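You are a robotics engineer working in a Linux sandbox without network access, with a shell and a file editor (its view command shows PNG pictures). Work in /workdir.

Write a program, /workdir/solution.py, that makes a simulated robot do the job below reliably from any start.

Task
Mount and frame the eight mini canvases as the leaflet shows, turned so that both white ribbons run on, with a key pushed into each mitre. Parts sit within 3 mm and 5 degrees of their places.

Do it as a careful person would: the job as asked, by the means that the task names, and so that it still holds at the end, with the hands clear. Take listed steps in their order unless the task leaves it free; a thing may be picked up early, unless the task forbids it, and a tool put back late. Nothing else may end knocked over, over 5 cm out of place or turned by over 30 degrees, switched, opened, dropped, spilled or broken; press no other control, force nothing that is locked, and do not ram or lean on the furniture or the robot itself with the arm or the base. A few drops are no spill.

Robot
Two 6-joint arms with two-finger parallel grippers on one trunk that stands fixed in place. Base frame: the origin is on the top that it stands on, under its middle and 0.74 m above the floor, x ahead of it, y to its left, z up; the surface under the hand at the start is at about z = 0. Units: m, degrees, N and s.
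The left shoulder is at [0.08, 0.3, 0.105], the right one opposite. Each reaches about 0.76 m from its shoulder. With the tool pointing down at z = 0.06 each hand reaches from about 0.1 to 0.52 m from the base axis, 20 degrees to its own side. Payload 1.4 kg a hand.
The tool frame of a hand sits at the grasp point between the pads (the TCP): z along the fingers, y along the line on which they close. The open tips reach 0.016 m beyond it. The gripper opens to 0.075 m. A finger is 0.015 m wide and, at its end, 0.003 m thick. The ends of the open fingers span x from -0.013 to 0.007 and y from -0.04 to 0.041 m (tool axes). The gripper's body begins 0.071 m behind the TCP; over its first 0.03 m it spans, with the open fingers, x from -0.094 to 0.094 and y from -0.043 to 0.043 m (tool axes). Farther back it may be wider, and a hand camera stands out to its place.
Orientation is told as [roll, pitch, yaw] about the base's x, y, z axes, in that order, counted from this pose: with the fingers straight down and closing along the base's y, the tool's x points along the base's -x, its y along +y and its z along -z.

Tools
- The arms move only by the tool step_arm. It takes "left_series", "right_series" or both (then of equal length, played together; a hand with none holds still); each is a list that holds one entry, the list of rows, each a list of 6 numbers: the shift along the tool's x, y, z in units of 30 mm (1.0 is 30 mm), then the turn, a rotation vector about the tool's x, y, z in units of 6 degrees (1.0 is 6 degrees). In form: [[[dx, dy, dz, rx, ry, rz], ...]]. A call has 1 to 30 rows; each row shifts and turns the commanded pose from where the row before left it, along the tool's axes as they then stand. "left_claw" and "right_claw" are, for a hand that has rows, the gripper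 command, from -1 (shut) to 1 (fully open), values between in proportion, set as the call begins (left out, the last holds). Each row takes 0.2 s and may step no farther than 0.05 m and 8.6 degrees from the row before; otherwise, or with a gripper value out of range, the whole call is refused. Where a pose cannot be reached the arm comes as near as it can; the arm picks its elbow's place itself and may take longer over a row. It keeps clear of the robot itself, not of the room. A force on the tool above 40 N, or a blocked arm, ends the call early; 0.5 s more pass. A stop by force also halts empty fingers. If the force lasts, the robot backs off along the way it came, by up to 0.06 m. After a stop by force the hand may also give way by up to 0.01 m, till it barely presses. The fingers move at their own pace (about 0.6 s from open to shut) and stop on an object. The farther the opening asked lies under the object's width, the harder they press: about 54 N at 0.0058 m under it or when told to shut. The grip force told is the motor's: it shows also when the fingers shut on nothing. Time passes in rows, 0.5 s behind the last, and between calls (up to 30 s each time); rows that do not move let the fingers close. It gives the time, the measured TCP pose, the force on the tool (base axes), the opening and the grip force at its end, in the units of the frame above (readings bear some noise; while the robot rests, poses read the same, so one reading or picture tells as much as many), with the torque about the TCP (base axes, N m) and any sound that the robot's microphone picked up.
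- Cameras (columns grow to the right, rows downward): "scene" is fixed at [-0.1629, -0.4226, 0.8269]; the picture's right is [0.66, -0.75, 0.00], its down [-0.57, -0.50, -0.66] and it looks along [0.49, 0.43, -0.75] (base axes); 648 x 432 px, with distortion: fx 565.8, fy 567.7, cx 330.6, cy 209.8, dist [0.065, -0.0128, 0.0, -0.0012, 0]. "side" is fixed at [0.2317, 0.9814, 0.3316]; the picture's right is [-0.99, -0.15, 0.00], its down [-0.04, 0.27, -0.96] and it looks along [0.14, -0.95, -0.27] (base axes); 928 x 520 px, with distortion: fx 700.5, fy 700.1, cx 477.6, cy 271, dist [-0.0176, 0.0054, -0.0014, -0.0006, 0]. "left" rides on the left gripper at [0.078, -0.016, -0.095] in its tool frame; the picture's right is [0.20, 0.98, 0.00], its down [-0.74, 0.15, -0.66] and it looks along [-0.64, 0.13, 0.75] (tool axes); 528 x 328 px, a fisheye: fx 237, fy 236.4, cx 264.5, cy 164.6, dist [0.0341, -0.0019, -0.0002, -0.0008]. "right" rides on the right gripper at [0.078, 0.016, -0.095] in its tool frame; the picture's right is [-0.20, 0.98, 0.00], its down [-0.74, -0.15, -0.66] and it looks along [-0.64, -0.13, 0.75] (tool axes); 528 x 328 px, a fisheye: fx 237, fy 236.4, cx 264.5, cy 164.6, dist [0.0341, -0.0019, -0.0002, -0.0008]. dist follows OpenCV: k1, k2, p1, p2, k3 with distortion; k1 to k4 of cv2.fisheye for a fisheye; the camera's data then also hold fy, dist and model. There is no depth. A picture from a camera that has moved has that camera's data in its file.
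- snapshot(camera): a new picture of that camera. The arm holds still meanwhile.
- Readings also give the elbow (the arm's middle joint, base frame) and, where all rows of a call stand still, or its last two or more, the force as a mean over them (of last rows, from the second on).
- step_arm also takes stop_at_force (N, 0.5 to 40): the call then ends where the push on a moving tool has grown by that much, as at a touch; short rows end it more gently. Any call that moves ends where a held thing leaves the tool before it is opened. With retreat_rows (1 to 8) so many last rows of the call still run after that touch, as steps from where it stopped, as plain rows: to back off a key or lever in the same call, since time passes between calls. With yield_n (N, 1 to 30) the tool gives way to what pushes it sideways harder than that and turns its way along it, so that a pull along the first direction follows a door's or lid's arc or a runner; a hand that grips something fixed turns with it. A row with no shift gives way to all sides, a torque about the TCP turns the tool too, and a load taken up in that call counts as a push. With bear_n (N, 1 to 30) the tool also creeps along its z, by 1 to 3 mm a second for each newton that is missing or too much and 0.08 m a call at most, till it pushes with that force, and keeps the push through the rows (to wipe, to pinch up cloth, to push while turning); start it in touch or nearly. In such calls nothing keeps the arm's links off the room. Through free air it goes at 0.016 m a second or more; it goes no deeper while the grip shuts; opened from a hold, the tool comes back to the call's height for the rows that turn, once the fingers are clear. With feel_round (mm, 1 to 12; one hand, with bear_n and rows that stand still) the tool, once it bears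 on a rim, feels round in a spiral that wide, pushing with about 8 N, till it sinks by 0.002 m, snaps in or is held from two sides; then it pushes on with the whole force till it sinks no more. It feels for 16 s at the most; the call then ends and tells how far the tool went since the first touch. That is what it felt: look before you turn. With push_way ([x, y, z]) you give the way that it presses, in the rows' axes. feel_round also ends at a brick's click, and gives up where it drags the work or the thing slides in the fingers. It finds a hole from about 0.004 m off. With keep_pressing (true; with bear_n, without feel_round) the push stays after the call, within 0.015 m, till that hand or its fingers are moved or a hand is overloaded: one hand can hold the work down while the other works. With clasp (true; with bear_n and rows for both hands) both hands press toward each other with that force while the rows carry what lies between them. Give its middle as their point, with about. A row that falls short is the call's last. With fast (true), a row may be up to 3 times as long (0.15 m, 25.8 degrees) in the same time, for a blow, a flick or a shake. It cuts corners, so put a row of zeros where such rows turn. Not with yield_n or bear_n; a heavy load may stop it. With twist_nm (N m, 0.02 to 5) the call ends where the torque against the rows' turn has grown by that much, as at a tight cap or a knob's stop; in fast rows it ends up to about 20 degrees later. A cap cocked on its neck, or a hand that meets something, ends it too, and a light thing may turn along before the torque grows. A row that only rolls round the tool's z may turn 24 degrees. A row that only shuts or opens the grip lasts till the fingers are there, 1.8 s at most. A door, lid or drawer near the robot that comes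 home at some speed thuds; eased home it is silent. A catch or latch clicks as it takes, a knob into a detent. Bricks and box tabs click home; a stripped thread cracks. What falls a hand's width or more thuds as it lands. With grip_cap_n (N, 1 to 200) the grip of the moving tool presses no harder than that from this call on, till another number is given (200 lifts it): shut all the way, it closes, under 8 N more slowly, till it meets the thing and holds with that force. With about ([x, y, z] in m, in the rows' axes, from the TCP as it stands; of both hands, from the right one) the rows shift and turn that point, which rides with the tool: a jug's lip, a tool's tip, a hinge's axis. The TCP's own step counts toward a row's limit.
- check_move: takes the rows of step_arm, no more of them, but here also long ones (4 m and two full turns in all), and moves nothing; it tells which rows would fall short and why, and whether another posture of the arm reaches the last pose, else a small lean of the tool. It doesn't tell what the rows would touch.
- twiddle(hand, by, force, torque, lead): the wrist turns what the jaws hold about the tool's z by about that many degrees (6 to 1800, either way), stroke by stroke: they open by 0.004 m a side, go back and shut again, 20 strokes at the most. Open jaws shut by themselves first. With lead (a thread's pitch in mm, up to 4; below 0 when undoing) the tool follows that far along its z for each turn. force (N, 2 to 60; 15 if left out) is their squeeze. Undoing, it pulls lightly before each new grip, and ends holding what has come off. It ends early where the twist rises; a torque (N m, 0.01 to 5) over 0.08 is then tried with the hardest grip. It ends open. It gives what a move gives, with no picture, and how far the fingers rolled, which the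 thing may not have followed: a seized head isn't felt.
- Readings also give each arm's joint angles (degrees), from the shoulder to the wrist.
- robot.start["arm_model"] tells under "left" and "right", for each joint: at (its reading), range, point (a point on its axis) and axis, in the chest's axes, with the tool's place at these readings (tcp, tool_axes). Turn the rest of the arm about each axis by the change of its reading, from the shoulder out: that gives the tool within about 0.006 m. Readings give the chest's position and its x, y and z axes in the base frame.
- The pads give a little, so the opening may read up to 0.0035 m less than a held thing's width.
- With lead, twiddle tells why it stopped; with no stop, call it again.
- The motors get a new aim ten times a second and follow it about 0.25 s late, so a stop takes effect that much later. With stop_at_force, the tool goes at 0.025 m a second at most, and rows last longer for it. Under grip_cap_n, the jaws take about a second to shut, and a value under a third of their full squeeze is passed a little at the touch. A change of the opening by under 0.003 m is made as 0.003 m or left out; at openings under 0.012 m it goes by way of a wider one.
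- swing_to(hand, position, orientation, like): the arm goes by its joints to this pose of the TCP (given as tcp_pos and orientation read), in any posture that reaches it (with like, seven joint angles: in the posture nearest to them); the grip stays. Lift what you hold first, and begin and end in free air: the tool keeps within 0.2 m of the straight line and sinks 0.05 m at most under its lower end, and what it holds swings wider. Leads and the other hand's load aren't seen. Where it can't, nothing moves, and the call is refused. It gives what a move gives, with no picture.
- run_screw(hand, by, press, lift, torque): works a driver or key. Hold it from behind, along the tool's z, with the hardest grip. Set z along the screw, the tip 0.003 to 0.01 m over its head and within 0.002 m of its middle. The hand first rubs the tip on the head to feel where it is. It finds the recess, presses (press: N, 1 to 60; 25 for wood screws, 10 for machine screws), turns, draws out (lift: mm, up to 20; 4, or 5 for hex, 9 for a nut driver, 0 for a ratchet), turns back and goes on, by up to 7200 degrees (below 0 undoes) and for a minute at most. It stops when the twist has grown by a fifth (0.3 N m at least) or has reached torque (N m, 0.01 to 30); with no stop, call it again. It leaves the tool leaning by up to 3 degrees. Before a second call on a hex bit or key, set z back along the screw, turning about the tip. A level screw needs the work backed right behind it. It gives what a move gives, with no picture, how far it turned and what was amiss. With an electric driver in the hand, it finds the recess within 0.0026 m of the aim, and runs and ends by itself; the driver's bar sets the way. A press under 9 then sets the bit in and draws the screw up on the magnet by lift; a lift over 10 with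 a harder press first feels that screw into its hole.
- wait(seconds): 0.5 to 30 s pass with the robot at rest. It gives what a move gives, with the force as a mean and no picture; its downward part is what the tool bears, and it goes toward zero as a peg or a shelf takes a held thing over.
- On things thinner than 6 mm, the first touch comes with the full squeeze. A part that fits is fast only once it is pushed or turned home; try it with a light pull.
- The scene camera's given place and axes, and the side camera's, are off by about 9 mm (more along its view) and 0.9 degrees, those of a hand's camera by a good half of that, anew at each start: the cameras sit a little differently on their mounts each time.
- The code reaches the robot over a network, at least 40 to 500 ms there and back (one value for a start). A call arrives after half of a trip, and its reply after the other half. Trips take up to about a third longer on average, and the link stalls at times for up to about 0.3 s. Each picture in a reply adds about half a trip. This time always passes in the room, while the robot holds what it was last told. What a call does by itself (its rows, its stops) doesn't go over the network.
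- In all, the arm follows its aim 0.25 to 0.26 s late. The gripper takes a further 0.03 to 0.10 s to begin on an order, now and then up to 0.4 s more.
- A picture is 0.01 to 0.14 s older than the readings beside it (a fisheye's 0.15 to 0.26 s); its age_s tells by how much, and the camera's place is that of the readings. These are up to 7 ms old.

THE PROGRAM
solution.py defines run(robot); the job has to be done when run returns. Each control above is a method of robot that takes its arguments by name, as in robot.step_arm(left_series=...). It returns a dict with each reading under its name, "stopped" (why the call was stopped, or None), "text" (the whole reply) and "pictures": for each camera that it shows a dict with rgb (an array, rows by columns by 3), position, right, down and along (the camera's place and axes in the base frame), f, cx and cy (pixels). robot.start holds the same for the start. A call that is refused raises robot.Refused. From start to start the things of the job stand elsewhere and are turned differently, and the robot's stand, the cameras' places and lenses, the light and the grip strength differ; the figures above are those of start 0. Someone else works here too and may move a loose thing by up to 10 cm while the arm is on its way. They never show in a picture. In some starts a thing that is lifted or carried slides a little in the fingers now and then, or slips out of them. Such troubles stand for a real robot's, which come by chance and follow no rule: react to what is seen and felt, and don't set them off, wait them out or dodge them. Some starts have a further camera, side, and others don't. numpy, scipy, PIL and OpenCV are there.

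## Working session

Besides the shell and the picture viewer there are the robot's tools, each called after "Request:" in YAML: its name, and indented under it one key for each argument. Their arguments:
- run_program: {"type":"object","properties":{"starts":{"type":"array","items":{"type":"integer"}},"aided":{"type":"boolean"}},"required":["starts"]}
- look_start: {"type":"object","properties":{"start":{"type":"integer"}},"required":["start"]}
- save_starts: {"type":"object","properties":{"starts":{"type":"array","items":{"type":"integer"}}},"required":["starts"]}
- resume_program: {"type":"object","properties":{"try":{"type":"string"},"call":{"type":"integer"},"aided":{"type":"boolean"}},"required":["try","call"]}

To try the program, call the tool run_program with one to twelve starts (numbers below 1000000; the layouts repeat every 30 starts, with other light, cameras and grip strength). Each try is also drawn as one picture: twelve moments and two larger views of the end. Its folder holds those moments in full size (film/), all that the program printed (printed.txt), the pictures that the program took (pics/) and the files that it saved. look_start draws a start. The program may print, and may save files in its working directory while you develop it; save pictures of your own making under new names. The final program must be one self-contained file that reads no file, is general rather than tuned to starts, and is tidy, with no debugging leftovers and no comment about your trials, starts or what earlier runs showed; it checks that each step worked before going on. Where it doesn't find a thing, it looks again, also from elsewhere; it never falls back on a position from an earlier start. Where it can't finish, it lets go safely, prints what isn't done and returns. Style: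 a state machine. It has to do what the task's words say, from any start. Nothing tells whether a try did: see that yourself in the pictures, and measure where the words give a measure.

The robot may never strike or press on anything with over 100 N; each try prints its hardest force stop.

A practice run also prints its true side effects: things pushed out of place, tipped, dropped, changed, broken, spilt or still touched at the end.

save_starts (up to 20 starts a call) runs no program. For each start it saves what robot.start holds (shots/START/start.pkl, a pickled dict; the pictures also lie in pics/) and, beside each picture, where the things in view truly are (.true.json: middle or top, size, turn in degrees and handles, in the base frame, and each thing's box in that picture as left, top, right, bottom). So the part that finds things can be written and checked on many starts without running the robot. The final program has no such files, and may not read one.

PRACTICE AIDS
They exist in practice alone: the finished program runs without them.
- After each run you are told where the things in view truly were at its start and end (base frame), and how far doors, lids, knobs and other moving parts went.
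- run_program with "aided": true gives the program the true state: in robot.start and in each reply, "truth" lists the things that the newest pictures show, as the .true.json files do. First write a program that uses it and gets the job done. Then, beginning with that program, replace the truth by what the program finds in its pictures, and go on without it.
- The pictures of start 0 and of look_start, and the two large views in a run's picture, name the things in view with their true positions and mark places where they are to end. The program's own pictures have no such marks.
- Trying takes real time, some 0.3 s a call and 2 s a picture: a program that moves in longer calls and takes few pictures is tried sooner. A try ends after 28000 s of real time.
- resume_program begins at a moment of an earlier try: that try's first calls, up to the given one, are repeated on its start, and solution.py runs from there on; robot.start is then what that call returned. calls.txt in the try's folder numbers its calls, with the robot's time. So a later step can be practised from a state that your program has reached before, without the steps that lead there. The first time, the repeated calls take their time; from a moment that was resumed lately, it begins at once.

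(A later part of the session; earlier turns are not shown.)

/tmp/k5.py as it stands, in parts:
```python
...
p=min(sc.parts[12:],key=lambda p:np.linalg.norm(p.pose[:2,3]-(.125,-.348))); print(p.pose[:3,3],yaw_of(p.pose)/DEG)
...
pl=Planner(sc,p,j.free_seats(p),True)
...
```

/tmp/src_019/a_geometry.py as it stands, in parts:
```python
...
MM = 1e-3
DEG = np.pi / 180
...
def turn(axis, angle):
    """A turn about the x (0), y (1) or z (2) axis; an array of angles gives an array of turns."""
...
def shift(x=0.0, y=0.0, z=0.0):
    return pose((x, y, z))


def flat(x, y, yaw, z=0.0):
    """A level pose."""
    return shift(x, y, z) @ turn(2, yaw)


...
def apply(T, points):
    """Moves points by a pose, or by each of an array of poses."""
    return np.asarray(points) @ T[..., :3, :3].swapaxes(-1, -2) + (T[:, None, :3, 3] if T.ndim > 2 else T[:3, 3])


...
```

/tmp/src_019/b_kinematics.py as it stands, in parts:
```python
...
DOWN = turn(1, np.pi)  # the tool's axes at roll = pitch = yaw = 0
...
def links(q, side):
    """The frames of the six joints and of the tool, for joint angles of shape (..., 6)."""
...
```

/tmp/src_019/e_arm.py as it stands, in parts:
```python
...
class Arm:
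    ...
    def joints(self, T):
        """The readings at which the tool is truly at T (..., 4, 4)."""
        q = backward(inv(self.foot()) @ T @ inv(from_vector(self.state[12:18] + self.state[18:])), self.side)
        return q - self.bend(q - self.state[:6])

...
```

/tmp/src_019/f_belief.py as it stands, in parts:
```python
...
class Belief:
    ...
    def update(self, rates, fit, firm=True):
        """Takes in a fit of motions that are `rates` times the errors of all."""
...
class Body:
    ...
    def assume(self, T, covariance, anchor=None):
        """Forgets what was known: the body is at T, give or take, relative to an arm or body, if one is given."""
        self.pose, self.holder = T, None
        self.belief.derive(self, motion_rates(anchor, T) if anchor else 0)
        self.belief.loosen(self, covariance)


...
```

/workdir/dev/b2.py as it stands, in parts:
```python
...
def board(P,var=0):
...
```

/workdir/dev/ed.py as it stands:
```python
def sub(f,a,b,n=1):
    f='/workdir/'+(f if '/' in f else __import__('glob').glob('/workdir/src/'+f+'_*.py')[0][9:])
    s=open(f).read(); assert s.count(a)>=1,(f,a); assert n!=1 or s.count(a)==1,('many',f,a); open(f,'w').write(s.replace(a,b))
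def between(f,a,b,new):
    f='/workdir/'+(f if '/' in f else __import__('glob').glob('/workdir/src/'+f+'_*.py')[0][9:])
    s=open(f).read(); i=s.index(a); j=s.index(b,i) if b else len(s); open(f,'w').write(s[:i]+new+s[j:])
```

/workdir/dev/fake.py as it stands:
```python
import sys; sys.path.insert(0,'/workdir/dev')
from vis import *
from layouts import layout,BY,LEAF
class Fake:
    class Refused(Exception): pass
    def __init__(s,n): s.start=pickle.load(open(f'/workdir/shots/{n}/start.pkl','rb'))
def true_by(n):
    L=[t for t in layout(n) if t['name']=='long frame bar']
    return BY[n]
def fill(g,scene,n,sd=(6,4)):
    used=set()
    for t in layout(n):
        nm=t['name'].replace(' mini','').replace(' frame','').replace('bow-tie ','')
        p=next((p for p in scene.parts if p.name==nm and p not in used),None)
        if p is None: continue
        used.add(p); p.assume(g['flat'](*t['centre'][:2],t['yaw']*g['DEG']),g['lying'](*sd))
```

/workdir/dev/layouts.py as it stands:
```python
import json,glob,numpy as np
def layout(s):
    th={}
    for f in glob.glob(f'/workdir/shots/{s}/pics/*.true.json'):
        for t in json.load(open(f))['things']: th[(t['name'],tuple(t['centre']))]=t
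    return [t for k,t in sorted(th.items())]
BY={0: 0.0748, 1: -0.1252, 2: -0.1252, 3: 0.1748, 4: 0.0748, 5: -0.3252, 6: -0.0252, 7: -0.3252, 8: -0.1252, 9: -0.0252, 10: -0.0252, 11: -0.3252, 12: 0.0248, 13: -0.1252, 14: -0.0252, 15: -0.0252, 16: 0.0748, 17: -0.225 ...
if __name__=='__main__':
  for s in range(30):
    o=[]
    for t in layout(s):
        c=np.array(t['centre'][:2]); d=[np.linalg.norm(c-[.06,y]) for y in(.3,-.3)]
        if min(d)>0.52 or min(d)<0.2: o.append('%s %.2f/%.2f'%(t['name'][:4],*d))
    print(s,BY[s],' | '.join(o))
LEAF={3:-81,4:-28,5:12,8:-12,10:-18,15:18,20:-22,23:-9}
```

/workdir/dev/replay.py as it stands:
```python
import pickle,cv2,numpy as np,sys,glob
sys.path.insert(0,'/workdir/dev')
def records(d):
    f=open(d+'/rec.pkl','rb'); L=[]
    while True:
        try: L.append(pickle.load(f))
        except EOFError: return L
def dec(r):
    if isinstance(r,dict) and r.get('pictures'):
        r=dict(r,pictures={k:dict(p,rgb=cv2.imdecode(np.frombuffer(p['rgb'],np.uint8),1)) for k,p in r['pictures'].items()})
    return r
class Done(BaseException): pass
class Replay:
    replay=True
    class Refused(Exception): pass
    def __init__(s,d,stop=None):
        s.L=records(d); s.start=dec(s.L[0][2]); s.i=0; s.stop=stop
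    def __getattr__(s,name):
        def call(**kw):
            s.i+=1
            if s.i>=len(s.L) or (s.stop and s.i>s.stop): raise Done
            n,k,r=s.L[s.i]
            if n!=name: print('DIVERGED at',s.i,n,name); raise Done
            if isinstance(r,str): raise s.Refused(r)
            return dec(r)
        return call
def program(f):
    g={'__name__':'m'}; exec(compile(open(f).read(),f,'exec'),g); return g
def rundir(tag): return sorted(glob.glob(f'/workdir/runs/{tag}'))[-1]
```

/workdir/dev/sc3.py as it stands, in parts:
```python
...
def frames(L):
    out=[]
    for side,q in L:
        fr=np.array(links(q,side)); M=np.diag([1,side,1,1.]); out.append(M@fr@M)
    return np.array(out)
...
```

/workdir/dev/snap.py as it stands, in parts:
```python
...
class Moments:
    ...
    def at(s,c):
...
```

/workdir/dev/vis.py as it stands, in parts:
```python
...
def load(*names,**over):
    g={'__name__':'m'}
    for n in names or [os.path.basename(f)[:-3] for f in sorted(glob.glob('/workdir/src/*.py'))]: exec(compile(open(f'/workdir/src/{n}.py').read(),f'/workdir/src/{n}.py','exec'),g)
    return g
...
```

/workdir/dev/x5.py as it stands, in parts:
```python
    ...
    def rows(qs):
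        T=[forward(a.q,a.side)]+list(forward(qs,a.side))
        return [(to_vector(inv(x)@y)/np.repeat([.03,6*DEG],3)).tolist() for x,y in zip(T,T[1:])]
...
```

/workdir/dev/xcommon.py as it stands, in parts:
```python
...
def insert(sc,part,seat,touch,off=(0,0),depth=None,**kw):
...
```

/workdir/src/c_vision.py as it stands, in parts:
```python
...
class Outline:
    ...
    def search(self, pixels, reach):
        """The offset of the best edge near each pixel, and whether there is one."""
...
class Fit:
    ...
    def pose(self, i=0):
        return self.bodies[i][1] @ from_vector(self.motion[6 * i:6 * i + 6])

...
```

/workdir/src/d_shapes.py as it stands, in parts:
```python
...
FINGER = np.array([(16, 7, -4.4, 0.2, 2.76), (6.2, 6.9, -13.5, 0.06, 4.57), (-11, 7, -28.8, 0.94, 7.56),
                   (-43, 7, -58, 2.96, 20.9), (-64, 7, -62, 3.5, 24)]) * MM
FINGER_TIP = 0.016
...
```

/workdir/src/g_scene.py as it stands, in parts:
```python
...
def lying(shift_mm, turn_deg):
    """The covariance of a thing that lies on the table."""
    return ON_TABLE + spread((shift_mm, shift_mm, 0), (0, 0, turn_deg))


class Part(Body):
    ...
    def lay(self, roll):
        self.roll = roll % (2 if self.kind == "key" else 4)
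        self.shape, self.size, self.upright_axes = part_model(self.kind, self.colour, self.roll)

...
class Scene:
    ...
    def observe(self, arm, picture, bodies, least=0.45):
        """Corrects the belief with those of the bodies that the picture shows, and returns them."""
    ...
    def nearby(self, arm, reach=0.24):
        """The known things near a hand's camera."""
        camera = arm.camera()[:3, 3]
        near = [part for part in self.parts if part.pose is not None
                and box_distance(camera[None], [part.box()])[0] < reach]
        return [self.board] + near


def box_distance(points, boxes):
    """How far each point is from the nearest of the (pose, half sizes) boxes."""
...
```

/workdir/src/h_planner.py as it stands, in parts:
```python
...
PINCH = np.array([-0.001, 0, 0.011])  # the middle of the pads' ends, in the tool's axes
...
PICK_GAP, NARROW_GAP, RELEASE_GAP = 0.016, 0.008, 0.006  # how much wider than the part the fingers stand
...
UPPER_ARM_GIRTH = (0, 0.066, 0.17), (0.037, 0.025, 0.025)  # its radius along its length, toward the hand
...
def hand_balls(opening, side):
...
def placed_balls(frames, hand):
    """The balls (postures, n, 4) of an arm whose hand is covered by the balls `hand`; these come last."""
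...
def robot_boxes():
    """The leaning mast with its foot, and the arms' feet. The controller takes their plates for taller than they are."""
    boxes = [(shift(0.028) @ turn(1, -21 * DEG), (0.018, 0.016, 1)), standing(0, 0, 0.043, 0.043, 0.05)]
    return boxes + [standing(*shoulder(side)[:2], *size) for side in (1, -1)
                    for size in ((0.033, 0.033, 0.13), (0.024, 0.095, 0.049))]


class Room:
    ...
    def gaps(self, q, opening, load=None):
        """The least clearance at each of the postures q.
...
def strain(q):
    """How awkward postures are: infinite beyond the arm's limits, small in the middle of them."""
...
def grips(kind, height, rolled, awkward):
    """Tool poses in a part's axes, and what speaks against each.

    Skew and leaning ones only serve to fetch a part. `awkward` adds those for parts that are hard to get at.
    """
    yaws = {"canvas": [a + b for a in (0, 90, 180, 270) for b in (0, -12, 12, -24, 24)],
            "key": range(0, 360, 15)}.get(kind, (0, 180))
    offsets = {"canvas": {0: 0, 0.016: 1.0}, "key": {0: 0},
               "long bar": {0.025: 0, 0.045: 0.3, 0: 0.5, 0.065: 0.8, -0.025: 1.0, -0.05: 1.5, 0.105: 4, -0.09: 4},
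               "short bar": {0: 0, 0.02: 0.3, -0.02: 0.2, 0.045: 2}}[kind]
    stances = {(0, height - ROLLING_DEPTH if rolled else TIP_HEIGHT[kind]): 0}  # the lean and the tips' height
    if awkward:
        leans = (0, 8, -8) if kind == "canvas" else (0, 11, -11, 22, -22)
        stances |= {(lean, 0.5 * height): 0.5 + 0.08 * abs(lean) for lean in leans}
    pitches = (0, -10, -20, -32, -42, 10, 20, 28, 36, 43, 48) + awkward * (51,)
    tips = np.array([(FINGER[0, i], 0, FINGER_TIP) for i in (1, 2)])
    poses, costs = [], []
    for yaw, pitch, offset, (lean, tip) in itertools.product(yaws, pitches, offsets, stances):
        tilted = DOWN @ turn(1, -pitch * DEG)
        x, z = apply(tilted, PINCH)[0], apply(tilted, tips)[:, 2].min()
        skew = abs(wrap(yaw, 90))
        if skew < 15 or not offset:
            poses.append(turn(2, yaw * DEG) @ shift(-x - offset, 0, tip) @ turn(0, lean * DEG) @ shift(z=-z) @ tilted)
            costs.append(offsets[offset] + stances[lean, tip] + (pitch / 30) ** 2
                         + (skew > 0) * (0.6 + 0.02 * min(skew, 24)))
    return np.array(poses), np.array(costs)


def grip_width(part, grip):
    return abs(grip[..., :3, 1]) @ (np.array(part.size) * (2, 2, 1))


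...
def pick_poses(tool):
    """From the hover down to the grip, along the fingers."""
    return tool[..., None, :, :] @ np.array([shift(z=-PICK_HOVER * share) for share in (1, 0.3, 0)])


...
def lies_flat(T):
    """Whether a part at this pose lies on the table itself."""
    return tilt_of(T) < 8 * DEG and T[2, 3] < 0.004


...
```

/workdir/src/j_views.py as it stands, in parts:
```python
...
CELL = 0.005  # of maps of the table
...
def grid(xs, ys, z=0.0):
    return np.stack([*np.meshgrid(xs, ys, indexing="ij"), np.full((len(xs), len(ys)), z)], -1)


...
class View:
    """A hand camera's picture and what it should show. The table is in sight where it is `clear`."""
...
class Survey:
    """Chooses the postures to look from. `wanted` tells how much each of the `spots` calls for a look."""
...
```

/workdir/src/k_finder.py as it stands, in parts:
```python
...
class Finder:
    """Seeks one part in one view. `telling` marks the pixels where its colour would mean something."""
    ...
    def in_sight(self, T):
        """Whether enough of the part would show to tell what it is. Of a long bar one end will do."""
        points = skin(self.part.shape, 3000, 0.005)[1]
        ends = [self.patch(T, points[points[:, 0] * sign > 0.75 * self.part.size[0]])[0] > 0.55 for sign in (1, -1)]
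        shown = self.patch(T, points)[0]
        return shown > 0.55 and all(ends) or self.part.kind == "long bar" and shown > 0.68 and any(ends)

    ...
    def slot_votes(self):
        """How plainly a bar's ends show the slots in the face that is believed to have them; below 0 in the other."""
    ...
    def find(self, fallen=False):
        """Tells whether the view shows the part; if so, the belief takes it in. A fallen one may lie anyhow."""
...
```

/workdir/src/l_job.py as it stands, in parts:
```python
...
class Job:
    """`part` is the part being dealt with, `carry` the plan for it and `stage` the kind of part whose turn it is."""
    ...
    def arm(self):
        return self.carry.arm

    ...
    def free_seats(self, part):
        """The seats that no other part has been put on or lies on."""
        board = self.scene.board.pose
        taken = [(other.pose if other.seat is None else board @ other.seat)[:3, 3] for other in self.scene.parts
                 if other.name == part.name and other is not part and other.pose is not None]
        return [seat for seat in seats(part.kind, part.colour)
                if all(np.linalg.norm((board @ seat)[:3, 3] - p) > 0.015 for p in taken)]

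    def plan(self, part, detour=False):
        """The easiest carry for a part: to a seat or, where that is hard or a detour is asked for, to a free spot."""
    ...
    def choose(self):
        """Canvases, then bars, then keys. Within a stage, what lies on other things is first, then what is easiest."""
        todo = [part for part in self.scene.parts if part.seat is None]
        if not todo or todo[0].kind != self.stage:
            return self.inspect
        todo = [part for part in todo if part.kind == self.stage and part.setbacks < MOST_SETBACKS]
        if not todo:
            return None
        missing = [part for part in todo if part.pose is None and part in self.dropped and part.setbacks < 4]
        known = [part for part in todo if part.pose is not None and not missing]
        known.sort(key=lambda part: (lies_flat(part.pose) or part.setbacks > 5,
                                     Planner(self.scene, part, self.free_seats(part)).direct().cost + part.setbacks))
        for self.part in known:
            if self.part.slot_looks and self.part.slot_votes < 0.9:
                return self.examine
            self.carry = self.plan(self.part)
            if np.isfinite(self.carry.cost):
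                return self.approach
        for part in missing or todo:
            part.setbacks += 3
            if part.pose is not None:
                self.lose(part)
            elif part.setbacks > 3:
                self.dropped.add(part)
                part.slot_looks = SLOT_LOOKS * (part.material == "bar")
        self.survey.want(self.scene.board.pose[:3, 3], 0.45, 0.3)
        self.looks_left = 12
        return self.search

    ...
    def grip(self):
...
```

```bash
cd /workdir/dev && cat xcommon.py; head -c 2500 x5.py; echo ----; cat near.py; ls ../runs | sed 's/_start.*//' | uniq -c | tr '\n' ' '; grep -l check_move x*.py
```

```text
def setup(robot):
    s,by,things=TABLE[tuple(robot.start['pictures']['scene']['position'])]
    sc=Scene(robot)
    for a in sc.arms: LOG('mount',sc.find_mount(a,Picture(robot.start['pictures'][a.name])))
    sc.board.assume(flat(.27 if s==23 else .32,by,0),lying(10,1)); used=set()
    for nm,x,y,yaw in things:
        p=next((p for p in sc.parts if p.name==nm and p not in used),None)
        if p: used.add(p); p.assume(flat(x,y,yaw*DEG),lying(2,1.5))
    for a in sc.arms: a.resume(); park(sc,a)
    for a in sc.arms:
        d=sc.board.pose[:2,3]-shoulder(a.side)[:2]; h=np.arctan2(d[1],d[0])
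        if np.linalg.norm(d)>.62: continue
        for r,dh,roll,z in((np.linalg.norm(d)-.06,0,0,.13),(np.linalg.norm(d)-.02,0,50*a.side,.11)):
            T=flat(*(shoulder(a.side)[:2]+np.clip(r,.24,.44)*np.array([np.cos(h),np.sin(h)])),h+roll*DEG,z)@DOWN
            try: travel(sc,a,a.joints(T)); LOG('calib',a.name,len(look(sc,a)))
            except Interrupted as e: LOG('calib',e)
        park(sc,a)
    return s,sc
def take(sc,part,c):
    arm=c.arm; w=GRIP_WIDTH[part.kind]
    park(sc,sc.other(arm))
    travel(sc,arm,arm.joints(pick_poses(part.place()@c.grip)[0]),w+PICK_GAP)
    sc.belief.loosen(part,lying(1,1))
    LOG('hover',part.name,part in look(sc,arm,part),MMD(to_vector(inv(pick_poses(part.place()@c.grip)[0])@arm.tool())))
    P=pick_poses(part.place()@c.grip)
    arm.follow(np.vstack([arm.line(P[1]),arm.line(P[3],P[1])]),.4)
    LOG('down',part in look(sc,arm,part),MMD(to_vector(inv(part.place()@c.grip)@arm.tool())))
    arm.set_fingers(0)
    LOG('shut',arm.opening,arm.grip_force)
    attach(arm,part); h0=part.pose
    arm.glide(shift(z=.05)@arm.tool() if not np.isnan(arm.line(shift(z=.05)@arm.tool())).any() else pick_poses(arm.tool())[0],.5)
    LOG('lifted',part in look(sc,arm,part),MMD(to_vector(part.pose@inv(h0))))
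def seatpose(sc,part,seat):
    T=sc.board.pose@seat
    if part.kind!='key': return T
    B=[b for b in sc.parts[8:12] if b.seat is not None and box_distance(T[None,:3,3],[b.box()])[0]<.01]
    return T@from_vector(np.mean([to_vector(inv(T)@b.pose@inv(b.seat)@seat) for b in B],0))
def err(sc,part,seat): return to_vector(inv(seatpose(sc,part,seat))@part.place())
TOUCH={'canvas':.0083,'short bar':.016,'long bar':.016,'key':.020}
def aim(sc,part,seat,touch,off=(0,0),tol=.35*MM,n=9,hover=.0045):
    arm=part.holder; tgt=lambda: seatpose(sc,part,seat)@shift(*off,touch)
    arm.follow(np.vstack([arm.line(tgt()@shift(z=.016)@inv(part.pose)),above(arm,tgt(),hover)]),.25)
    arm.resume()
    for i in range(n):
        sc.belief.loosen(part,in_hand(part.pose,spread(.05,.05)))
        seen=look(sc,arm,part); e,rates,th=landing(arm,tgt())
        h=(inv(tgt())@part.place())[2,3]
        LOG('     aim',i,part in seen,len(seen),'h %.1f'%(h*1e3),MMD(e),'miss %.2f'%(miss(part,e)*1e3))
        if miss(part,e)<tol or i==n-1: break
        d=best_nudge(part,e,rates); q0=arm.q
        if h<.002: d[1]=-.3*DEG
        amp=arm.nudge(d)
        LOG('       N',(d/DEG).round(3).tolist(),amp.round(3).tolist(),((arm.q-q0)/DEG).round(3).tolist())
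    return e,th,h,i
def insert(sc,part,seat,touch,off=(0,0),depth=None,**kw):
    arm=part.holder
    e,th,h,i=aim(sc,part,seat,touch,off,**kw)
    dip(arm,th*(h+(depth or .0045))/h if h>.001 else 1*DEG)
    z0=err(sc,part,seat)[2]
    sc.belief.loosen(part,in_hand(part.pose,spread((.3,.1,.3),(.2,.5,.2))))
    look(sc,arm,part); E=err(sc,part,seat)
    LOG('  dipped',part.name,'n',i,'land',(e[:2]*1e3+np.array(off)*1e3).round(2),'yaw %.2f'%(e[5]/DEG),'sunk %.1f/%.1f'%((touch-z0)*1e3,(touch-E[2])*1e3),MMD(E),arm.force)
    return touch-E[2]>.0018
def press(sc,part,seat,z):
    arm=part.holder
    arm.glide(seatpose(sc,part,seat)@shift(z=z)@inv(part.pose),.15,free=False)
    sc.belief.loosen(part,in_hand(part.pose,spread((.3,.1,.3),(.2,.5,.2))))
    look(sc,arm,part); LOG('  pressed',MMD(err(sc,part,seat)),arm.force)
def release(sc,part,seat):
    arm=part.holder
    arm.set_fingers(GRIP_WIDTH[part.kind]+RELEASE_GAP); detach(arm,spread(.5,.5))
    arm.glide(shift(z=.04)@arm.tool(),.3)
    LOG('left',part.name,part in look(sc,arm,part),MMD(err(sc,part,seat))); part.seat=seat
def choose(sc,parts,S):
    best=None
    for p in parts:
        if p.pose is None or p.seat is not None: continue
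        SS=S(p); c=next(plan_carries(sc,p,[p.pose],[sc.board.pose@x@shift(z=.004*(p.kind=="key")) for x in SS]),None)
        if c and (best is None or c[0].cost<best[0].cost): best=(c[0],p,SS[c[2]])
    if best: LOG('CHOSE',best[1].name,best[0].arm.name,round(best[0].cost,2))
    return best
def over(sc,p,seat):
    arm=p.holder
    travel(sc,arm,arm.joints(sc.board.pose@seat@shift(z=.04)@inv(p.pose)))
    LOG('over',len(look(sc,arm,p)),MMD(err(sc,p,seat)),(arm.q/DEG).round())
import re
def _main(robot):
    s=TABLE[tuple(robot.start['pictures']['scene']['position'])][0]
    sc=Scene(robot)
    for a in sc.arms: a.resume(); park(sc,a); a.resume()
    a=sc.arms[s%2]; rng=np.random.default_rng(s); out=[]; G=grips('key',.005)[0]
    def rows(qs):
        T=[forward(a.q,a.side)]+list(forward(qs,a.side))
        return [(to_vector(inv(x)@y)/np.repeat([.03,6*DEG],3)).tolist() for x,y in zip(T,T[1:])]
    t0=_tm.time()
    while len(out)<700:
        if rng.random()<.7: r,h=rng.uniform(.04,.2),rng.uniform(-2.2,2.2); p=shoulder(a.side)[:2]+r*np.array([np.cos(h),np.sin(h)])
        else: p=rng.uniform((-.05,-.25),(.2,.25))
        q=backward(flat(*p,rng.uniform(-3.2,3.2),rng.choice([0,0,0,.03,.06]))@G[rng.integers(9)],a.side)
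        if not ((q>JOINT_LOW+2*DEG)&(q<JOINT_HIGH-2*DEG)).all(): continue
        mid=np.r_[q[0],-15*DEG,90*DEG,70*DEG,q[4:]]
        qs=np.vstack([np.linspace(a.q,mid,5)[1:],mid+(1-np.linspace(1,0,27)[1:,None]**1.7)*(q-mid)])
        try: t=robot.robot.check_move(**{a.name+'_series':[rows(qs)]})['text']
        except robot.Refused as e: t='REF '+str(e)
        out.append((a.side,qs,t))
        if len(out)%50==0: _pk.dump(out,open('cm.pkl','wb'))
        if _tm.time()-t0>600: break
    _pk.dump(out,open('cm.pkl','wb'))
----
from fake import *
globals().update(load())
p=dict(hx=24,hy=95,top=49,sr=35,sz=100,r0=36,r1=25,r2=20,r3=30,r4=45,lean=21,pr=6,pox=43,lowr=34,lowz=39,fr=13,cr=5,br=9); p={k:v*1e-3 for k,v in p.items()}
def body(q,side,opening):
    M=np.diag([1,side,1,1.]); FR=M@np.stack(links(q,side),1)@M; n=len(FR); H=hand_balls(round(opening,3),1)
    P=apply(FR[:,6],H[:,:3]); r=H[:,3]+np.r_[[p['br']]*6,0,0,p['cr'],0,[p['fr']]*(len(H)-10)]
    W=apply(FR[:,3],ARM_BALLS[3][:,:3]); P=np.concatenate([P,W],1); r=np.r_[r,ARM_BALLS[3][:,3]]
    def bd(b): return (box_distance(P.reshape(-1,3),[b]).reshape(n,-1)-r)
    loc=(P-FR[:,1,None,:3,3])@FR[:,1,:3,:3]; z=np.clip(loc[...,2],0,.264)
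    upper=np.linalg.norm(loc-z[...,None]*(0,0,1),axis=-1)-np.interp(z,np.linspace(0,.264,5),[p['r%d'%i] for i in range(5)])-r
    def col(y,R,top): return np.linalg.norm(P-np.stack([P[...,0]*0+(.06 if y else 0),P[...,0]*0+y,np.minimum(P[...,2],top)],-1),axis=-1)-R-r
    return np.min([bd(standing(.06,.3,p['hx'],p['hy'],p['top'])),bd(standing(.06,-.3,p['hx'],p['hy'],p['top'])),col(-.3,p['sr'],p['sz']),col(.3,p['sr'],p['sz']),upper,
       bd((shift(p['pox'])@turn(1,-21*DEG),(p['pr'],p['pr'],1))),bd(standing(0,0,p['lowr'],p['lowr'],p['lowz']))],(0,2))
for s in range(30):
    R=Fake(s); sc=Scene(R); fill(globals(),sc,s)
    for pt in sc.parts:
        if pt.pose is None: continue
        d=[np.linalg.norm(pt.pose[:2,3]-shoulder(a.side)[:2]) for a in sc.arms]
        if min(d)>.17 and np.linalg.norm(pt.pose[:2,3])>.12: continue
        G,c=grips(pt.kind,TIP_HEIGHT[pt.kind]); o=[]
        for a in sc.arms:
            q=backward(pick_poses(pt.pose@G),a.side); ok=np.isfinite(strain(q).max(-1))
            if not ok.any(): o.append('-'); continue
            gp=np.array([body(q[i],a.side,float(grip_width(pt,G[i]))+.008).min() for i in np.flatnonzero(ok)]); i=np.flatnonzero(ok)[gp.argmax()]
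            o.append('%.0f(p%.0f)'%(gp.max()*1e3,np.degrees(np.arcsin(G[i][2,0]))))
        print(s,pt.name,pt.pose[:2,3].round(3),np.round(d,3),*o)
      1 002       1 004       4 005       6 006       2 007       2 008       4 009       4 010       4 011       9 012       2 013       1 014       3 015       6 016       1 017       1 018      12 019 x5.py
```

```bash
cd /workdir/dev && export OMP_NUM_THREADS=1 OPENBLAS_NUM_THREADS=1; ls ../runs/*/cm.pkl; cat > /tmp/cm.py <<'EOF'
import sys,re; sys.path.insert(0,'/workdir/dev')
from fake import *
g=load(); globals().update(g)
D=sum((pickle.load(open(f,'rb')) for f in glob.glob('/workdir/runs/*/cm.pkl')),[])
print(len(D)); 
for t in list({d[2] for d in D})[:4]: print(t[:400])
EOF
python /tmp/cm.py
```

```text
../runs/015_start0/cm.pkl
../runs/015_start1/cm.pkl
../runs/015_start4/cm.pkl
2100
right hand would fall short: row 17, 18, 19, 20, 21, 22, 23, 24, 25, 26, 27, 28, 29, 30 (row 17: the arm would meet the robot's body; short by 0.016 m and 1.0 degrees; no clear posture reaches the last pose from here)
right hand would fall short: row 16, 17, 18, 19, 20, 21, 22, 23, 24, 25, 26, 27, 28, 29, 30 (row 16: the arm would meet the robot's body; short by 0.003 m and 0.0 degrees; no clear posture reaches the last pose from here)
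right hand would fall short: row 25, 26, 27, 28, 29, 30 (row 25: the arm would meet the robot's body; short by 0.006 m and 1.0 degrees; no clear posture reaches the last pose from here; it does with the tool turned by [-19.0, 23.0, 0.0] degrees about the base axes)
right hand would fall short: row 19, 20, 21, 22, 23, 24, 25, 26, 27, 28, 29, 30 (row 19: the arm would meet the robot's body; short by 0.008 m and 0.0 degrees; no clear posture reaches the last pose from here)
```

```bash
cd /workdir/dev && export OMP_NUM_THREADS=1 OPENBLAS_NUM_THREADS=1; cat > /tmp/cm.py <<'EOF'
import sys,re; sys.path.insert(0,'/workdir/dev')
from fake import *
g=load(); globals().update(g)
np.set_printoptions(precision=1,suppress=True,linewidth=200)
D=sum((pickle.load(open(f,'rb')) for f in glob.glob('/workdir/runs/*/cm.pkl')),[])
RB=robot_boxes()
def parts(q,side,opening=.075):
    hand=hand_balls(opening,side); frames=links(q,side); balls=placed_balls(frames,hand)[:,4:]
    local=(balls[...,:3]-frames[1][:,None,:3,3])@frames[1][:,:3,:3]; along=np.clip(local[...,2],0,.17)
    ua=np.linalg.norm(local-along[...,None]*(0,0,1),axis=-1)-np.interp(along,*UPPER_ARM_GIRTH)-.009-balls[...,3]
    B=[box_distance(balls[...,:3].reshape(-1,3),[b]).reshape(len(q),-1)-.016-balls[...,3] for b in RB]
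    A=np.stack([ua,np.minimum(B[0],B[1]),np.minimum(B[2],B[4]),np.minimum(B[3],B[5])],1)  # n,4,balls
    return A
def cat(b): return 'arm' if b<7 else 'body' if b<15 else 'cam' if b<17 else 'finger'
from collections import defaultdict
ok=defaultdict(list); bad=defaultdict(list)
for side,qs,t in D:
    m=re.search(r'\(row (\d+): ([^;]*);',t); A=parts(qs,side)
    if m and 'body' not in m[2]: continue
    n=int(m[1])-1 if m else 30
    if n>0:
        a=A[:n].min(0); k,b=np.unravel_index(a.argmin(),a.shape); ok[k,cat(b)].append(a.min()*1e3)
    if m:
        a=A[n]; k,b=np.unravel_index(a.argmin(),a.shape); bad[k,cat(b)].append(a.min()*1e3)
for k in sorted(bad): print('upper mast column plate'.split()[k[0]],k[1],'blocked n',len(bad[k]),np.percentile(bad[k],[50,75,90,97,100]),'| passed',len(ok[k]),np.percentile(ok[k] or [0],[0,3,10,25,50]))
s=5
R=Fake(s); j=Job(R); sc=j.scene; fill(g,sc,s); p=min(sc.parts[12:],key=lambda p:np.linalg.norm(p.pose[:2,3]-(.125,-.348)))
G,c=grips('key',p.size[2],False,True); a=sc.arms[1]; q=a.joints(pick_poses(p.pose@G)); rows=[]
for i in np.flatnonzero(np.isfinite(strain(q).max(-1))):
    A=parts(q[i],-1,round(float(grip_width(p,G[i]))+.008,3)).min(0); rows.append((A.min(),A.min(1)*1e3,[cat(b) for b in A.argmin(1)],c[i],np.round(q[i,-1]/DEG)))
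for r in sorted(rows,key=lambda r:-r[0])[:14]: print(*r[1:])
EOF
python /tmp/cm.py
```

```text
upper body blocked n 52 [-3.4 -0.9  1.5  4.7  5.5] | passed 90 [-8.8 -6.1 -2.   1.7  5.8]
upper cam blocked n 201 [-8.7 -5.4 -3.1 -1.2  1.8] | passed 316 [-12.1  -9.   -6.7  -3.8   0.4]
upper finger blocked n 191 [-2.5  0.5  2.3  4.   6.1] | passed 214 [-2.4 -0.5  1.2  3.4  6.4]
mast arm blocked n 24 [-18.5 -12.   -9.8  -8.3  -7.2] | passed 32 [-28.1 -25.7 -21.3 -16.9  -9.6]
mast body blocked n 45 [-7.1 -4.6 -1.7 -1.   1.7] | passed 42 [-11.7  -8.7  -5.2  -3.    1.2]
mast cam blocked n 57 [-20.9 -13.8  -6.4  30.9  48.5] | passed 113 [-31.3 -25.7 -20.1 -12.5   1.6]
mast finger blocked n 318 [-10.9  -6.   -0.2  14.3  73.5] | passed 351 [-19.1 -11.9  -6.9  -3.7   4.4]
column arm blocked n 1 [-6.7 -6.7 -6.7 -6.7 -6.7] | passed 2 [1.2 1.3 1.6 2.3 3.5]
column body blocked n 45 [-3.6 -1.4  1.6  2.4  4.2] | passed 49 [-13.9  -6.1  -0.7   1.1   4.4]
column cam blocked n 70 [-12.9 -10.2  -5.5  -3.4  -1.6] | passed 115 [-26.8 -19.3 -14.7  -9.9  -4.5]
column finger blocked n 83 [-6.  -2.8 -0.7  1.7  2.6] | passed 118 [-11.7  -7.9  -3.6   0.1   2.7]
plate body blocked n 2 [-4.4 -4.1 -4.  -3.9 -3.9] | passed 8 [-1.3 -0.3  1.9  3.3  5.5]
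plate cam blocked n 9 [-15.   -5.8  -2.7  -2.2  -1.9] | passed 37 [-20.6 -19.  -15.5  -9.9   4.2]
plate finger blocked n 257 [-6.6 -3.4 -0.6  1.9  5.5] | passed 459 [-15.4  -8.   -4.2  -1.2   3.1]
[  6.7 242.2   9.6   8.1] ['cam', 'cam', 'finger', 'finger'] 5.3 [-13.  21. 132.  73. 104.  18.]
[  6.7 277.8   8.5   6.4] ['cam', 'finger', 'finger', 'finger'] 4.477777777777778 [-37.  13. 133.  72.  84. -29.]
[ 21.5 257.1   9.9   5.8] ['cam', 'cam', 'finger', 'finger'] 5.3 [-23.  22. 130.  74. 101.  21.]
[  9.5 237.7  10.1   5.3] ['cam', 'cam', 'finger', 'finger'] 4.477777777777778 [-20.  12. 135.  71. 102.  22.]
[  6.8 274.3  10.5   5. ] ['cam', 'cam', 'finger', 'finger'] 4.42 [-28.  20. 131.  73.  96.  10.]
[ 25.2 251.7   4.9   4.9] ['cam', 'cam', 'finger', 'finger'] 4.297777777777778 [-29.  13. 134.  72.  99.  27.]
[ 17.3 281.    5.    4.5] ['cam', 'finger', 'finger', 'finger'] 4.24 [-38.  20. 131.  73.  93.  14.]
[  7.1 276.5   4.5  12.5] ['cam', 'finger', 'finger', 'finger'] 3.451111111111111 [-40.  -6. 141.  68.  80. -42.]
[ 13.2 224.8   5.3   4.4] ['cam', 'cam', 'finger', 'finger'] 3.6044444444444443 [-24.   1. 139.  68. 102.  29.]
[  7.5 263.6   4.9   4.1] ['cam', 'cam', 'finger', 'finger'] 3.417777777777778 [-35.  10. 135.  70.  94.  15.]
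[ 11.4 277.1   3.8  11.8] ['cam', 'finger', 'finger', 'finger'] 3.7844444444444445 [-33.   2. 138.  69.  84. -38.]
[ 17.8 277.9   3.5  11.5] ['cam', 'finger', 'finger', 'finger'] 4.477777777777778 [-27.  13. 134.  72.  88. -33.]
[  3.5 277.2   3.6  11.8] ['cam', 'finger', 'finger', 'finger'] 4.42 [-18.  19. 132.  73.  94. -20.]
[  3.1 192.4   3.1   5.4] ['body', 'cam', 'finger', 'finger'] 2.26 [-20. -16. 146.  66. 107.  44.]
```

```bash
cd /workdir/dev && export OMP_NUM_THREADS=1 OPENBLAS_NUM_THREADS=1; cat > /tmp/e3.py <<'EOF'
import sys; sys.path.insert(0,'/workdir/dev')
from ed import *
sub('h','''"key": range(0, 360, 15)}''','''"key": np.arange(0, 360, 7.5 if awkward else 15)}''')
sub('h','awkward * (51,)','awkward * (-5, -15, -26, -37, 51)')
EOF
python /tmp/e3.py; time python /tmp/k5.py | tail -9; time python feas.py 5 29
```

```text
right 2214
[  1.281   3.844  12.247   2.618 493.713] cost 3.1 lean -22 tilt 24 [-23.  -8. 142.  67. 104.  35.]
[  1.163   3.49    5.615   2.619 503.573] cost 3.3 lean -22 tilt 26 [-26.  -3. 140.  67. 102.  33.]
[  1.049   3.146   9.265   5.825 508.646] cost 2.6 lean -11 tilt 23 [-37.  -3. 140.  66.  95.  20.]
[  1.024   3.072  15.314   2.963 474.479] cost 2.3 lean -22 tilt 22 [-20. -16. 146.  66. 107.  44.]
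[  0.885   2.656  15.978   2.982 487.502] cost 2.3 lean -22 tilt 23 [-24. -11. 144.  66. 104.  41.]
[  0.775   2.325  12.427   2.992 499.342] cost 2.4 lean -22 tilt 24 [-27.  -7. 142.  67. 102.  38.]
[  0.767   2.301  15.863   2.607 481.039] cost 3.0 lean -22 tilt 23 [-20. -12. 144.  66. 105.  37.]
[  0.718   2.155  15.291   6.119 492.211] cost 1.6 lean -11 tilt 19 [-39.  -9. 143.  66.  95.  25.]
5 -0.3252 r0.0 r0.0 r0.0 r0.2/10 r0.5/10 r1.1/28 *r1.0/20 r0.0 *r1.5/20 r0.0 | r0.0 r0.0 | r0.0 r0.3/10 | r0.0 r0.0 r0.0 *r2.5/24L-22 r0.1 | 6s
29 -0.3252 r0.0 r0.0 r0.0 r0.0 r0.1 r0.6/20 r1.3/28 *r2.9/48 r0.0 | r0.0 r0.5 | r0.0 r0.2 | r0.0 r0.3/10 *r1.6/36 r0.0 *r1.8/43 r0.1 | 4s
real	0m6.165s
user	0m6.122s
sys	0m0.044s

real	0m9.652s
user	0m9.222s
sys	0m0.428s
```

```bash
cd /workdir/dev && export OMP_NUM_THREADS=1 OPENBLAS_NUM_THREADS=1; head -10 /tmp/k5.py > /tmp/k6.py; cat >> /tmp/k6.py <<'EOF'
a=sc.arms[1]; room=pl.rooms[a]; tips = np.array([(FINGER[0, i], 0, FINGER_TIP) for i in (1, 2)])
def G(yaw,pitch,lean,tip,off):
    tilted = DOWN @ turn(1, -pitch * DEG); x, z = apply(tilted, PINCH)[0], apply(tilted, tips)[:, 2].min()
    return turn(2, yaw * DEG) @ shift(-x - off*MM, 0, tip*MM) @ turn(0, lean * DEG) @ shift(z=-z) @ tilted
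def f(v):
    g_=G(*v); q=a.joints(pick_poses(p.pose@g_))
    if not np.isfinite(strain(q).max()): return -1
    return room.gaps(q,float(grip_width(p,g_))+NARROW_GAP).min()*3
rng=np.random.default_rng(0)
for L,O in((0,0),(0,5),(11,0),(11,5),(22,0),(22,5),(30,5)):
    lo,hi=np.array([0,-50,-L,8,-O]),np.array([360,20,L,11,O]); V=rng.uniform(lo,hi,(600,5))
    for sc_ in(.06,.04,.02,.01,0):
        F=np.array([f(v) for v in V]); B=V[np.argsort(-F)[:12]]; V=np.clip(np.vstack([B,B[rng.integers(12,size=150)]+sc_*np.array([200,150,150,30,80])*rng.normal(size=(150,5))]),lo,hi)
    print(L,O,round(F.max()*1e3,1),B[0].round(1),np.round(a.joints(p.pose@G(*B[0]))/DEG))
EOF
time python /tmp/k6.py
```

```text
[ 0.125 -0.348  0.   ] 119.0Traceback (most recent call last):
  File "/tmp/k6.py", line 11, in <module>
    a=sc.arms[1]; room=pl.rooms[a]; tips = np.array([(FINGER[0, i], 0, FINGER_TIP) for i in (1, 2)])
                       ^^
NameError: name 'pl' is not defined. Did you mean: 'p'?

real	0m0.332s
user	0m0.292s
sys	0m0.025s
```

```bash
cd /workdir/dev && export OMP_NUM_THREADS=1 OPENBLAS_NUM_THREADS=1; (head -12 /tmp/k5.py; tail -n +11 /tmp/k6.py) > /tmp/k7.py; time python /tmp/k7.py
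```

```text
[ 0.125 -0.348  0.   ] 119.0
0 0 1.8 [179.4 -33.3   0.    9.9   0. ] [-52.   8. 136.  69.  85.   9.]
0 5 5.8 [176.3 -33.    0.   10.9  -5. ] [-54.   8. 135.  70.  85.   9.]
11 0 3.5 [189.5 -23.9 -11.    8.    0. ] [-37.   1. 139.  67.  94.  18.]
11 5 7.8 [187.3 -24.6 -11.   11.   -5. ] [-38.   2. 137.  68.  94.  19.]
22 0 5.3 [236.7 -14.6  22.   10.9   0. ] [-38.  -3. 140.  69.  82. -39.]
22 5 8.1 [182.3  -5.1 -21.9   9.2  -5. ] [-24. -11. 143.  66. 105.  39.]
30 5 8.3 [185.1 -10.9 -28.2  11.   -5. ] [-21.  -1. 139.  69. 106.  41.]
real	0m11.132s
user	0m11.095s
sys	0m0.036s
```

```bash
cd /workdir/dev && export OMP_NUM_THREADS=1 OPENBLAS_NUM_THREADS=1; cat > /tmp/e3.py <<'EOF'
import sys; sys.path.insert(0,'/workdir/dev')
from ed import *
sub('h','''"key": np.arange(0, 360, 7.5 if awkward else 15)}''','''"key": range(0, 360, 15)}''')
sub('h','''        leans = (0, 8, -8) if''','''        offsets |= {"canvas": {0.021: 1.6}, "key": {0.005: 0.7, -0.005: 0.7}}.get(kind, {})
        leans = (0, 8, -8) if''')
sub('h','if skew < 15 or not offset:','if skew < 20 or not offset:')
EOF
python /tmp/e3.py; time python /tmp/k5.py | tail -9; time python feas.py 5 29 18 24
cat > roll.py <<'EOF'
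from fake import *
import time
g=load(); globals().update(g)
rng=np.random.default_rng(int(sys.argv[1]))
for s in map(int,sys.argv[2:]):
    R=Fake(s); j=Job(R); sc=j.scene; sc.board.assume(flat(.271 if s==23 else .321,BY[s],0),lying(10,1)); sc.leaflet_places=(LEAF.get(s,0)+np.array([-3,3]))*MM; fill(g,sc,s); o=[]; t=time.time()
    j.survey=sv=Survey.__new__(Survey); sv.scene=sc; sv.map=grid(np.arange(-0.05, 0.75, CELL), np.arange(-0.9, 0.9, CELL)); sv.bare=(sv.map[...,1]<BY[s]+.6)&(sv.map[...,0]>.02)
    for kind in ('canvas','short bar','long bar','key'):
        todo=[p for p in sc.parts if p.kind==kind and p.pose is not None]
        if kind!='canvas':
            p=todo[rng.integers(len(todo))]; p.lay(1 if kind=='key' else 2)
            for _ in range(5):
                c=j.plan(p)
                if not np.isfinite(c.cost): o.append('XX'); break
                way=int(np.sign(c.goal[2,1].round(3))); q=c.arm.joints(c.goal@c.grip)
                o.append('%s%s%.1f/%d%s'%('*' if c.seat is None else '',c.arm.name[0],c.cost,np.degrees(np.arccos(np.clip(-c.grip[2,2],-1,1))),'R%+d(%.2f %.2f)'%(way,*c.goal[:2,3]) if way else ''))
                if c.seat is not None: break
                p.lay(p.roll+way); p.pose=flat(*c.goal[:2,3],np.arctan2(*c.goal[1::-1,0])); p.detours=0 if way else p.detours+1
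            o.append('|')
        for p in todo: p.pose=None
        for p in todo: p.lay(0); p.seat=j.free_seats(p)[0]; p.pose=sc.board.pose@p.seat
    print(s,BY[s],' '.join(o),'%.0fs'%(time.time()-t),flush=True)
EOF
(python roll.py 0 0 1 3 5 7 9 > /tmp/f1 2>&1 & python roll.py 1 13 18 20 23 27 29 > /tmp/f2 2>&1; wait); cat /tmp/f1 /tmp/f2
```

```text
right 2230
[  2.569   7.708  17.128   2.963 479.234] cost 3.0 lean -22 tilt 22 [-21. -15. 145.  65. 107.  42.]
[  2.512   7.537  17.746   2.982 492.276] cost 3.0 lean -22 tilt 23 [-25. -10. 143.  66. 105.  40.]
[  2.393   7.178  12.275   2.993 504.072] cost 3.1 lean -22 tilt 24 [-28.  -6. 141.  67. 103.  38.]
[  2.319   6.958  17.164   6.12  495.447] cost 2.3 lean -11 tilt 19 [-39.  -8. 142.  65.  95.  24.]
[  2.302   6.907   5.619   2.994 509.239] cost 3.2 lean -22 tilt 26 [-31.  -1. 139.  68. 101.  36.]
[  2.239   6.717  10.126   6.112 510.803] cost 2.5 lean -11 tilt 23 [-41.  -3. 140.  67.  94.  23.]
[  1.065   3.196   1.777  10.268 522.639] cost 1.8 lean 0 tilt 32 [-52.   8. 136.  69.  86.   8.]
[  1.032   3.097  13.627   5.535 458.62 ] cost 3.0 lean -11 tilt 12 [-41. -19. 146.  64.  97.  36.]
5 -0.3252 r0.0 r0.0 r0.0 r0.2/10 r0.5/10 r1.1/28 *r1.0/20 r0.0 *r1.5/20 r0.0 | r0.0 r0.0 | r0.0 r0.3/10 | r0.0 r0.0 r0.0 *r2.1/19L-11 r0.1 | 8s
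29 -0.3252 r0.0 r0.0 r0.0 r0.0 r0.1 r0.6/20 r1.3/28 *r2.9/48 r0.0 | r0.0 r0.5 | r0.0 r0.2 | r0.0 r0.3/10 *r1.6/36 r0.0 *r1.8/43 r0.1 | 5s
18 -0.2252 r0.0 r0.0 r0.0 r0.0 r0.2/10 r1.5/28 *l1.4/36 r0.0 *l2.5/48 r0.0 | r0.0 r0.0 | r0.0 r0.9/10 | r0.1/10 l0.3/10 r0.3/10 *r1.4/20 r0.1/10 | 4s
24 0.1748 l0.0 l0.0 l0.1/10 l0.2/10 l0.6/20 *r0.9/10 l0.0 *r0.9/10 l0.0 *l2.4/43 l0.0 | l0.0 r0.2/10 | l0.0 l1.0/10 | l0.0 l0.0 l0.5/10 *r1.2/20 l0.2/10 | 7s
0 0.0748 *r10.9/0R+1(0.28 -0.17) *r10.2/19R+1(0.17 -0.04) l0.4/10 | *l10.9/28R+1(0.24 -0.15) *r10.7/19R+1(0.17 -0.09) l0.0/0 | *l10.4/14R+1(0.12 -0.06) r0.0/0 | 19s
1 -0.1252 *r10.3/0R+1(0.17 0.10) *l9.8/10R+1(0.26 0.08) r0.1/10 | *l11.4/29R-1(0.14 -0.01) *r10.2/19R-1(0.22 0.11) r0.2/10 | XX | 20s
3 0.1748 *l10.5/0R+1(0.24 -0.15) *r10.1/0R+1(0.30 -0.11) r0.2/10 | *l10.7/0R+1(0.21 -0.16) *r10.1/0R+1(0.33 -0.08) l0.2/10 | *r9.7/19R-1(0.19 -0.03) l0.0/0 | 18s
5 -0.3252 *r10.6/22R-1(0.34 -0.04) *r10.0/10R-1(0.34 -0.04) r0.0/0 | *r15.1/0 *l11.0/28R+1(0.17 -0.09) *l9.3/10R+1(0.25 -0.05) r0.0/0 | *r9.7/19R+1(0.28 -0.03) r0.0/0 | 22s
7 -0.3252 *r9.7/14R-1(0.24 -0.03) *r9.1/0R-1(0.24 -0.03) r0.0/0 | *r10.9/10R+1(0.14 -0.02) *l9.3/10R+1(0.25 -0.05) r0.0/0 | *r11.0/48R-1(0.20 -0.01) r0.0/0 | 11s
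9 -0.0252 *l11.5/14R-1(0.09 -0.08) *r10.7/10R-1(0.12 -0.05) r0.0/0 | *l11.8/35R+1(0.14 -0.02) *r10.2/10R+1(0.14 -0.02) r0.0/0 | *l11.0/28R+1(0.18 0.16) l0.0/0 | 19s
13 -0.1252 *r10.6/10R-1(0.23 0.16) *r10.3/10R-1(0.24 0.11) l0.0/0 | *r11.3/19R+1(0.14 0.14) *l9.9/10R+1(0.26 0.08) r0.1/0 | XX | 21s
18 -0.2252 *r10.6/14R-1(0.16 0.02) *r10.0/10R-1(0.16 0.02) r0.0/0 | *r10.9/19R-1(0.14 -0.01) *r10.2/10R-1(0.14 -0.01) r0.0/0 | XX | 17s
20 0.1748 *r10.2/0R-1(0.27 -0.11) *r9.6/10R-1(0.19 -0.03) l0.0/0 | *l10.6/10R+1(0.24 -0.15) *r10.1/4R+1(0.30 -0.11) l0.2/10 | *r9.9/28R-1(0.23 -0.05) l0.0/0 | 18s
23 0.1248 *l11.3/10R+1(0.14 -0.15) *r10.8/0R+1(0.28 -0.17) r0.8/10 | *l11.0/0R+1(0.32 -0.19) *r11.2/22R+1(0.24 -0.15) l0.3/10 | *l11.8/28R+1(0.33 -0.20) r0.0/0 | 21s
27 0.0248 *l11.5/14R-1(0.09 -0.08) *r10.7/10R-1(0.12 -0.05) r0.0/0 | *l11.7/29R+1(0.13 -0.06) *r10.2/10R+1(0.14 -0.02) l0.0/0 | *l10.0/19R+1(0.17 0.03) l0.0/0 | 16s
29 -0.3252 *r9.6/10R-1(0.24 -0.03) *r9.1/0R-1(0.24 -0.03) r0.0/0 | *r10.7/10R+1(0.14 -0.02) *l9.3/10R+1(0.25 -0.05) r0.0/0 | *r10.0/36R+1(0.28 -0.03) r0.0/0 | 12s
real	0m7.409s
user	0m7.369s
sys	0m0.028s

real	0m25.426s
user	0m24.481s
sys	0m0.902s
```

```bash
cd /workdir/dev && export OMP_NUM_THREADS=1 OPENBLAS_NUM_THREADS=1; cat > /tmp/e3.py <<'EOF'
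import sys; sys.path.insert(0,'/workdir/dev')
from ed import *
sub('h','''for lean in leans}
''','''for lean in leans} | {(0, height - 0.004): 2.0}
''')
EOF
python /tmp/e3.py; cat > fa.py <<'EOF'
"""fa.py tags... : the all-attitude finder on parts known to be upright"""
from snap import *
from vis import *
import time
g=load(); globals().update(g)
from collections import Counter
C=Counter(); T0=time.time()
for tag in sys.argv[1:]:
    M=Moments(g,tag); first=min([c for c in M.S if M.S[c]['stack'][1:2]==['approach']]); last=min([c for c in M.S if M.S[c]['stack'][1:2]==['descend']])
    full=M.at(last)[0]
    for c in [c for c in M.S if 8<c<=first]:
        for i in range(8,16):
            sc,arm,pic,part,st=M.at(c)
            for a,b in zip(sc.parts,full.parts):
                if a.pose is None and b.pose is not None: a.assume(b.pose,lying(1,1))
            p=sc.parts[i]
            if p.pose is None or p not in sc.nearby(arm,.3): continue
            sc.observe(arm,pic,sc.nearby(arm,.3)); T=p.pose; v=View(sc,arm,pic); F=Finder(v,p)
            if not F.in_sight(T): continue
            p.pose=None; v=View(sc,arm,pic); t=time.time(); F=Finder(v,p); ok=F.find(True); t=time.time()-t
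            if not ok: r='none'
            else:
                d=np.linalg.norm((p.pose-T)[:2,3]); r='elsewhere' if d>.02 else 'roll%d'%p.roll+('' if lies_flat(p.pose) else 'tilt')
                if r=='roll0' and p.material=='bar': r+=' votes%+d'%np.sign(round(Finder(v,p).slot_votes()*.9))
                if not r.startswith('roll0') or 'tilt' in r or '-' in r: print(tag,c,p.name,r,'d %.0f'%(d*1e3),'dist %.2f'%np.linalg.norm(pic.pose[:3,3]-T[:3,3]),'%.1fs'%t,flush=True)
            C[p.kind,r]+=1
print(sorted(C.items()),time.time()-T0)
EOF
(python fa.py 019_start61 019_start62 019_start63 019_start65 > /tmp/f1 2>&1 & python fa.py 019_start67 019_start78 019_start84 019_start89 > /tmp/f2 2>&1; wait); cat /tmp/f1 /tmp/f2
```

```text
Traceback (most recent call last):
  File "/workdir/dev/fa.py", line 18, in <module>
    sc.observe(arm,pic,sc.nearby(arm,.3)); T=p.pose; v=View(sc,arm,pic); F=Finder(v,p)
    ~~~~~~~~~~^^^^^^^^^^^^^^^^^^^^^^^^^^^
  File "/workdir/src/g_scene.py", line 96, in observe
    rates, fit = self.match(arm, picture, bodies)
                 ~~~~~~~~~~^^^^^^^^^^^^^^^^^^^^^^
  File "/workdir/src/g_scene.py", line 87, in match
    rates = np.vstack([motion_rates(body, body.place()) - motion_rates(arm, body.place()) for body in bodies])
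                       ~~~~~~~~~~~~^^^^^^^^^^^^^^^^^^^^
  File "/workdir/src/f_belief.py", line 72, in motion_rates
    rates[:, member.block] = carry_over(inv(T) @ member.place())
                                        ~~~^^^
  File "/workdir/src/a_geometry.py", line 49, in inv
    return pose(-T[:3, :3].T @ T[:3, 3], T[:3, :3].T)
                 ~^^^^^^^^
TypeError: 'NoneType' object is not subscriptable
Traceback (most recent call last):
  File "/workdir/dev/fa.py", line 18, in <module>
    sc.observe(arm,pic,sc.nearby(arm,.3)); T=p.pose; v=View(sc,arm,pic); F=Finder(v,p)
    ~~~~~~~~~~^^^^^^^^^^^^^^^^^^^^^^^^^^^
  File "/workdir/src/g_scene.py", line 96, in observe
    rates, fit = self.match(arm, picture, bodies)
                 ~~~~~~~~~~^^^^^^^^^^^^^^^^^^^^^^
  File "/workdir/src/g_scene.py", line 87, in match
    rates = np.vstack([motion_rates(body, body.place()) - motion_rates(arm, body.place()) for body in bodies])
                       ~~~~~~~~~~~~^^^^^^^^^^^^^^^^^^^^
  File "/workdir/src/f_belief.py", line 72, in motion_rates
    rates[:, member.block] = carry_over(inv(T) @ member.place())
                                        ~~~^^^
  File "/workdir/src/a_geometry.py", line 49, in inv
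    return pose(-T[:3, :3].T @ T[:3, 3], T[:3, :3].T)
                 ~^^^^^^^^
TypeError: 'NoneType' object is not subscriptable
```

```bash
cd /workdir/dev && export OMP_NUM_THREADS=1 OPENBLAS_NUM_THREADS=1; sed -i "s/if 8<c<=first\]/if 8<c<=first and M.S[c]['stack'][0]=='take_in']/" fa.py
(python fa.py 019_start61 019_start62 019_start63 019_start65 > /tmp/f1 2>&1 & python fa.py 019_start67 019_start78 019_start84 019_start89 > /tmp/f2 2>&1; wait); cat /tmp/f1 /tmp/f2
```

```text
[(('key', 'none'), 1), (('key', 'roll0'), 22), (('long bar', 'roll0 votes+0'), 1), (('long bar', 'roll0 votes+1'), 7), (('short bar', 'none'), 1), (('short bar', 'roll0 votes+0'), 1), (('short bar', 'roll0 votes+1'), 10)] 86.89449381828308
[(('key', 'none'), 2), (('key', 'roll0'), 15), (('long bar', 'none'), 3), (('long bar', 'roll0 votes+0'), 1), (('long bar', 'roll0 votes+1'), 7), (('short bar', 'none'), 1), (('short bar', 'roll0 votes+0'), 1), (('short bar', 'roll0 votes+1'), 8)] 67.60481405258179
```

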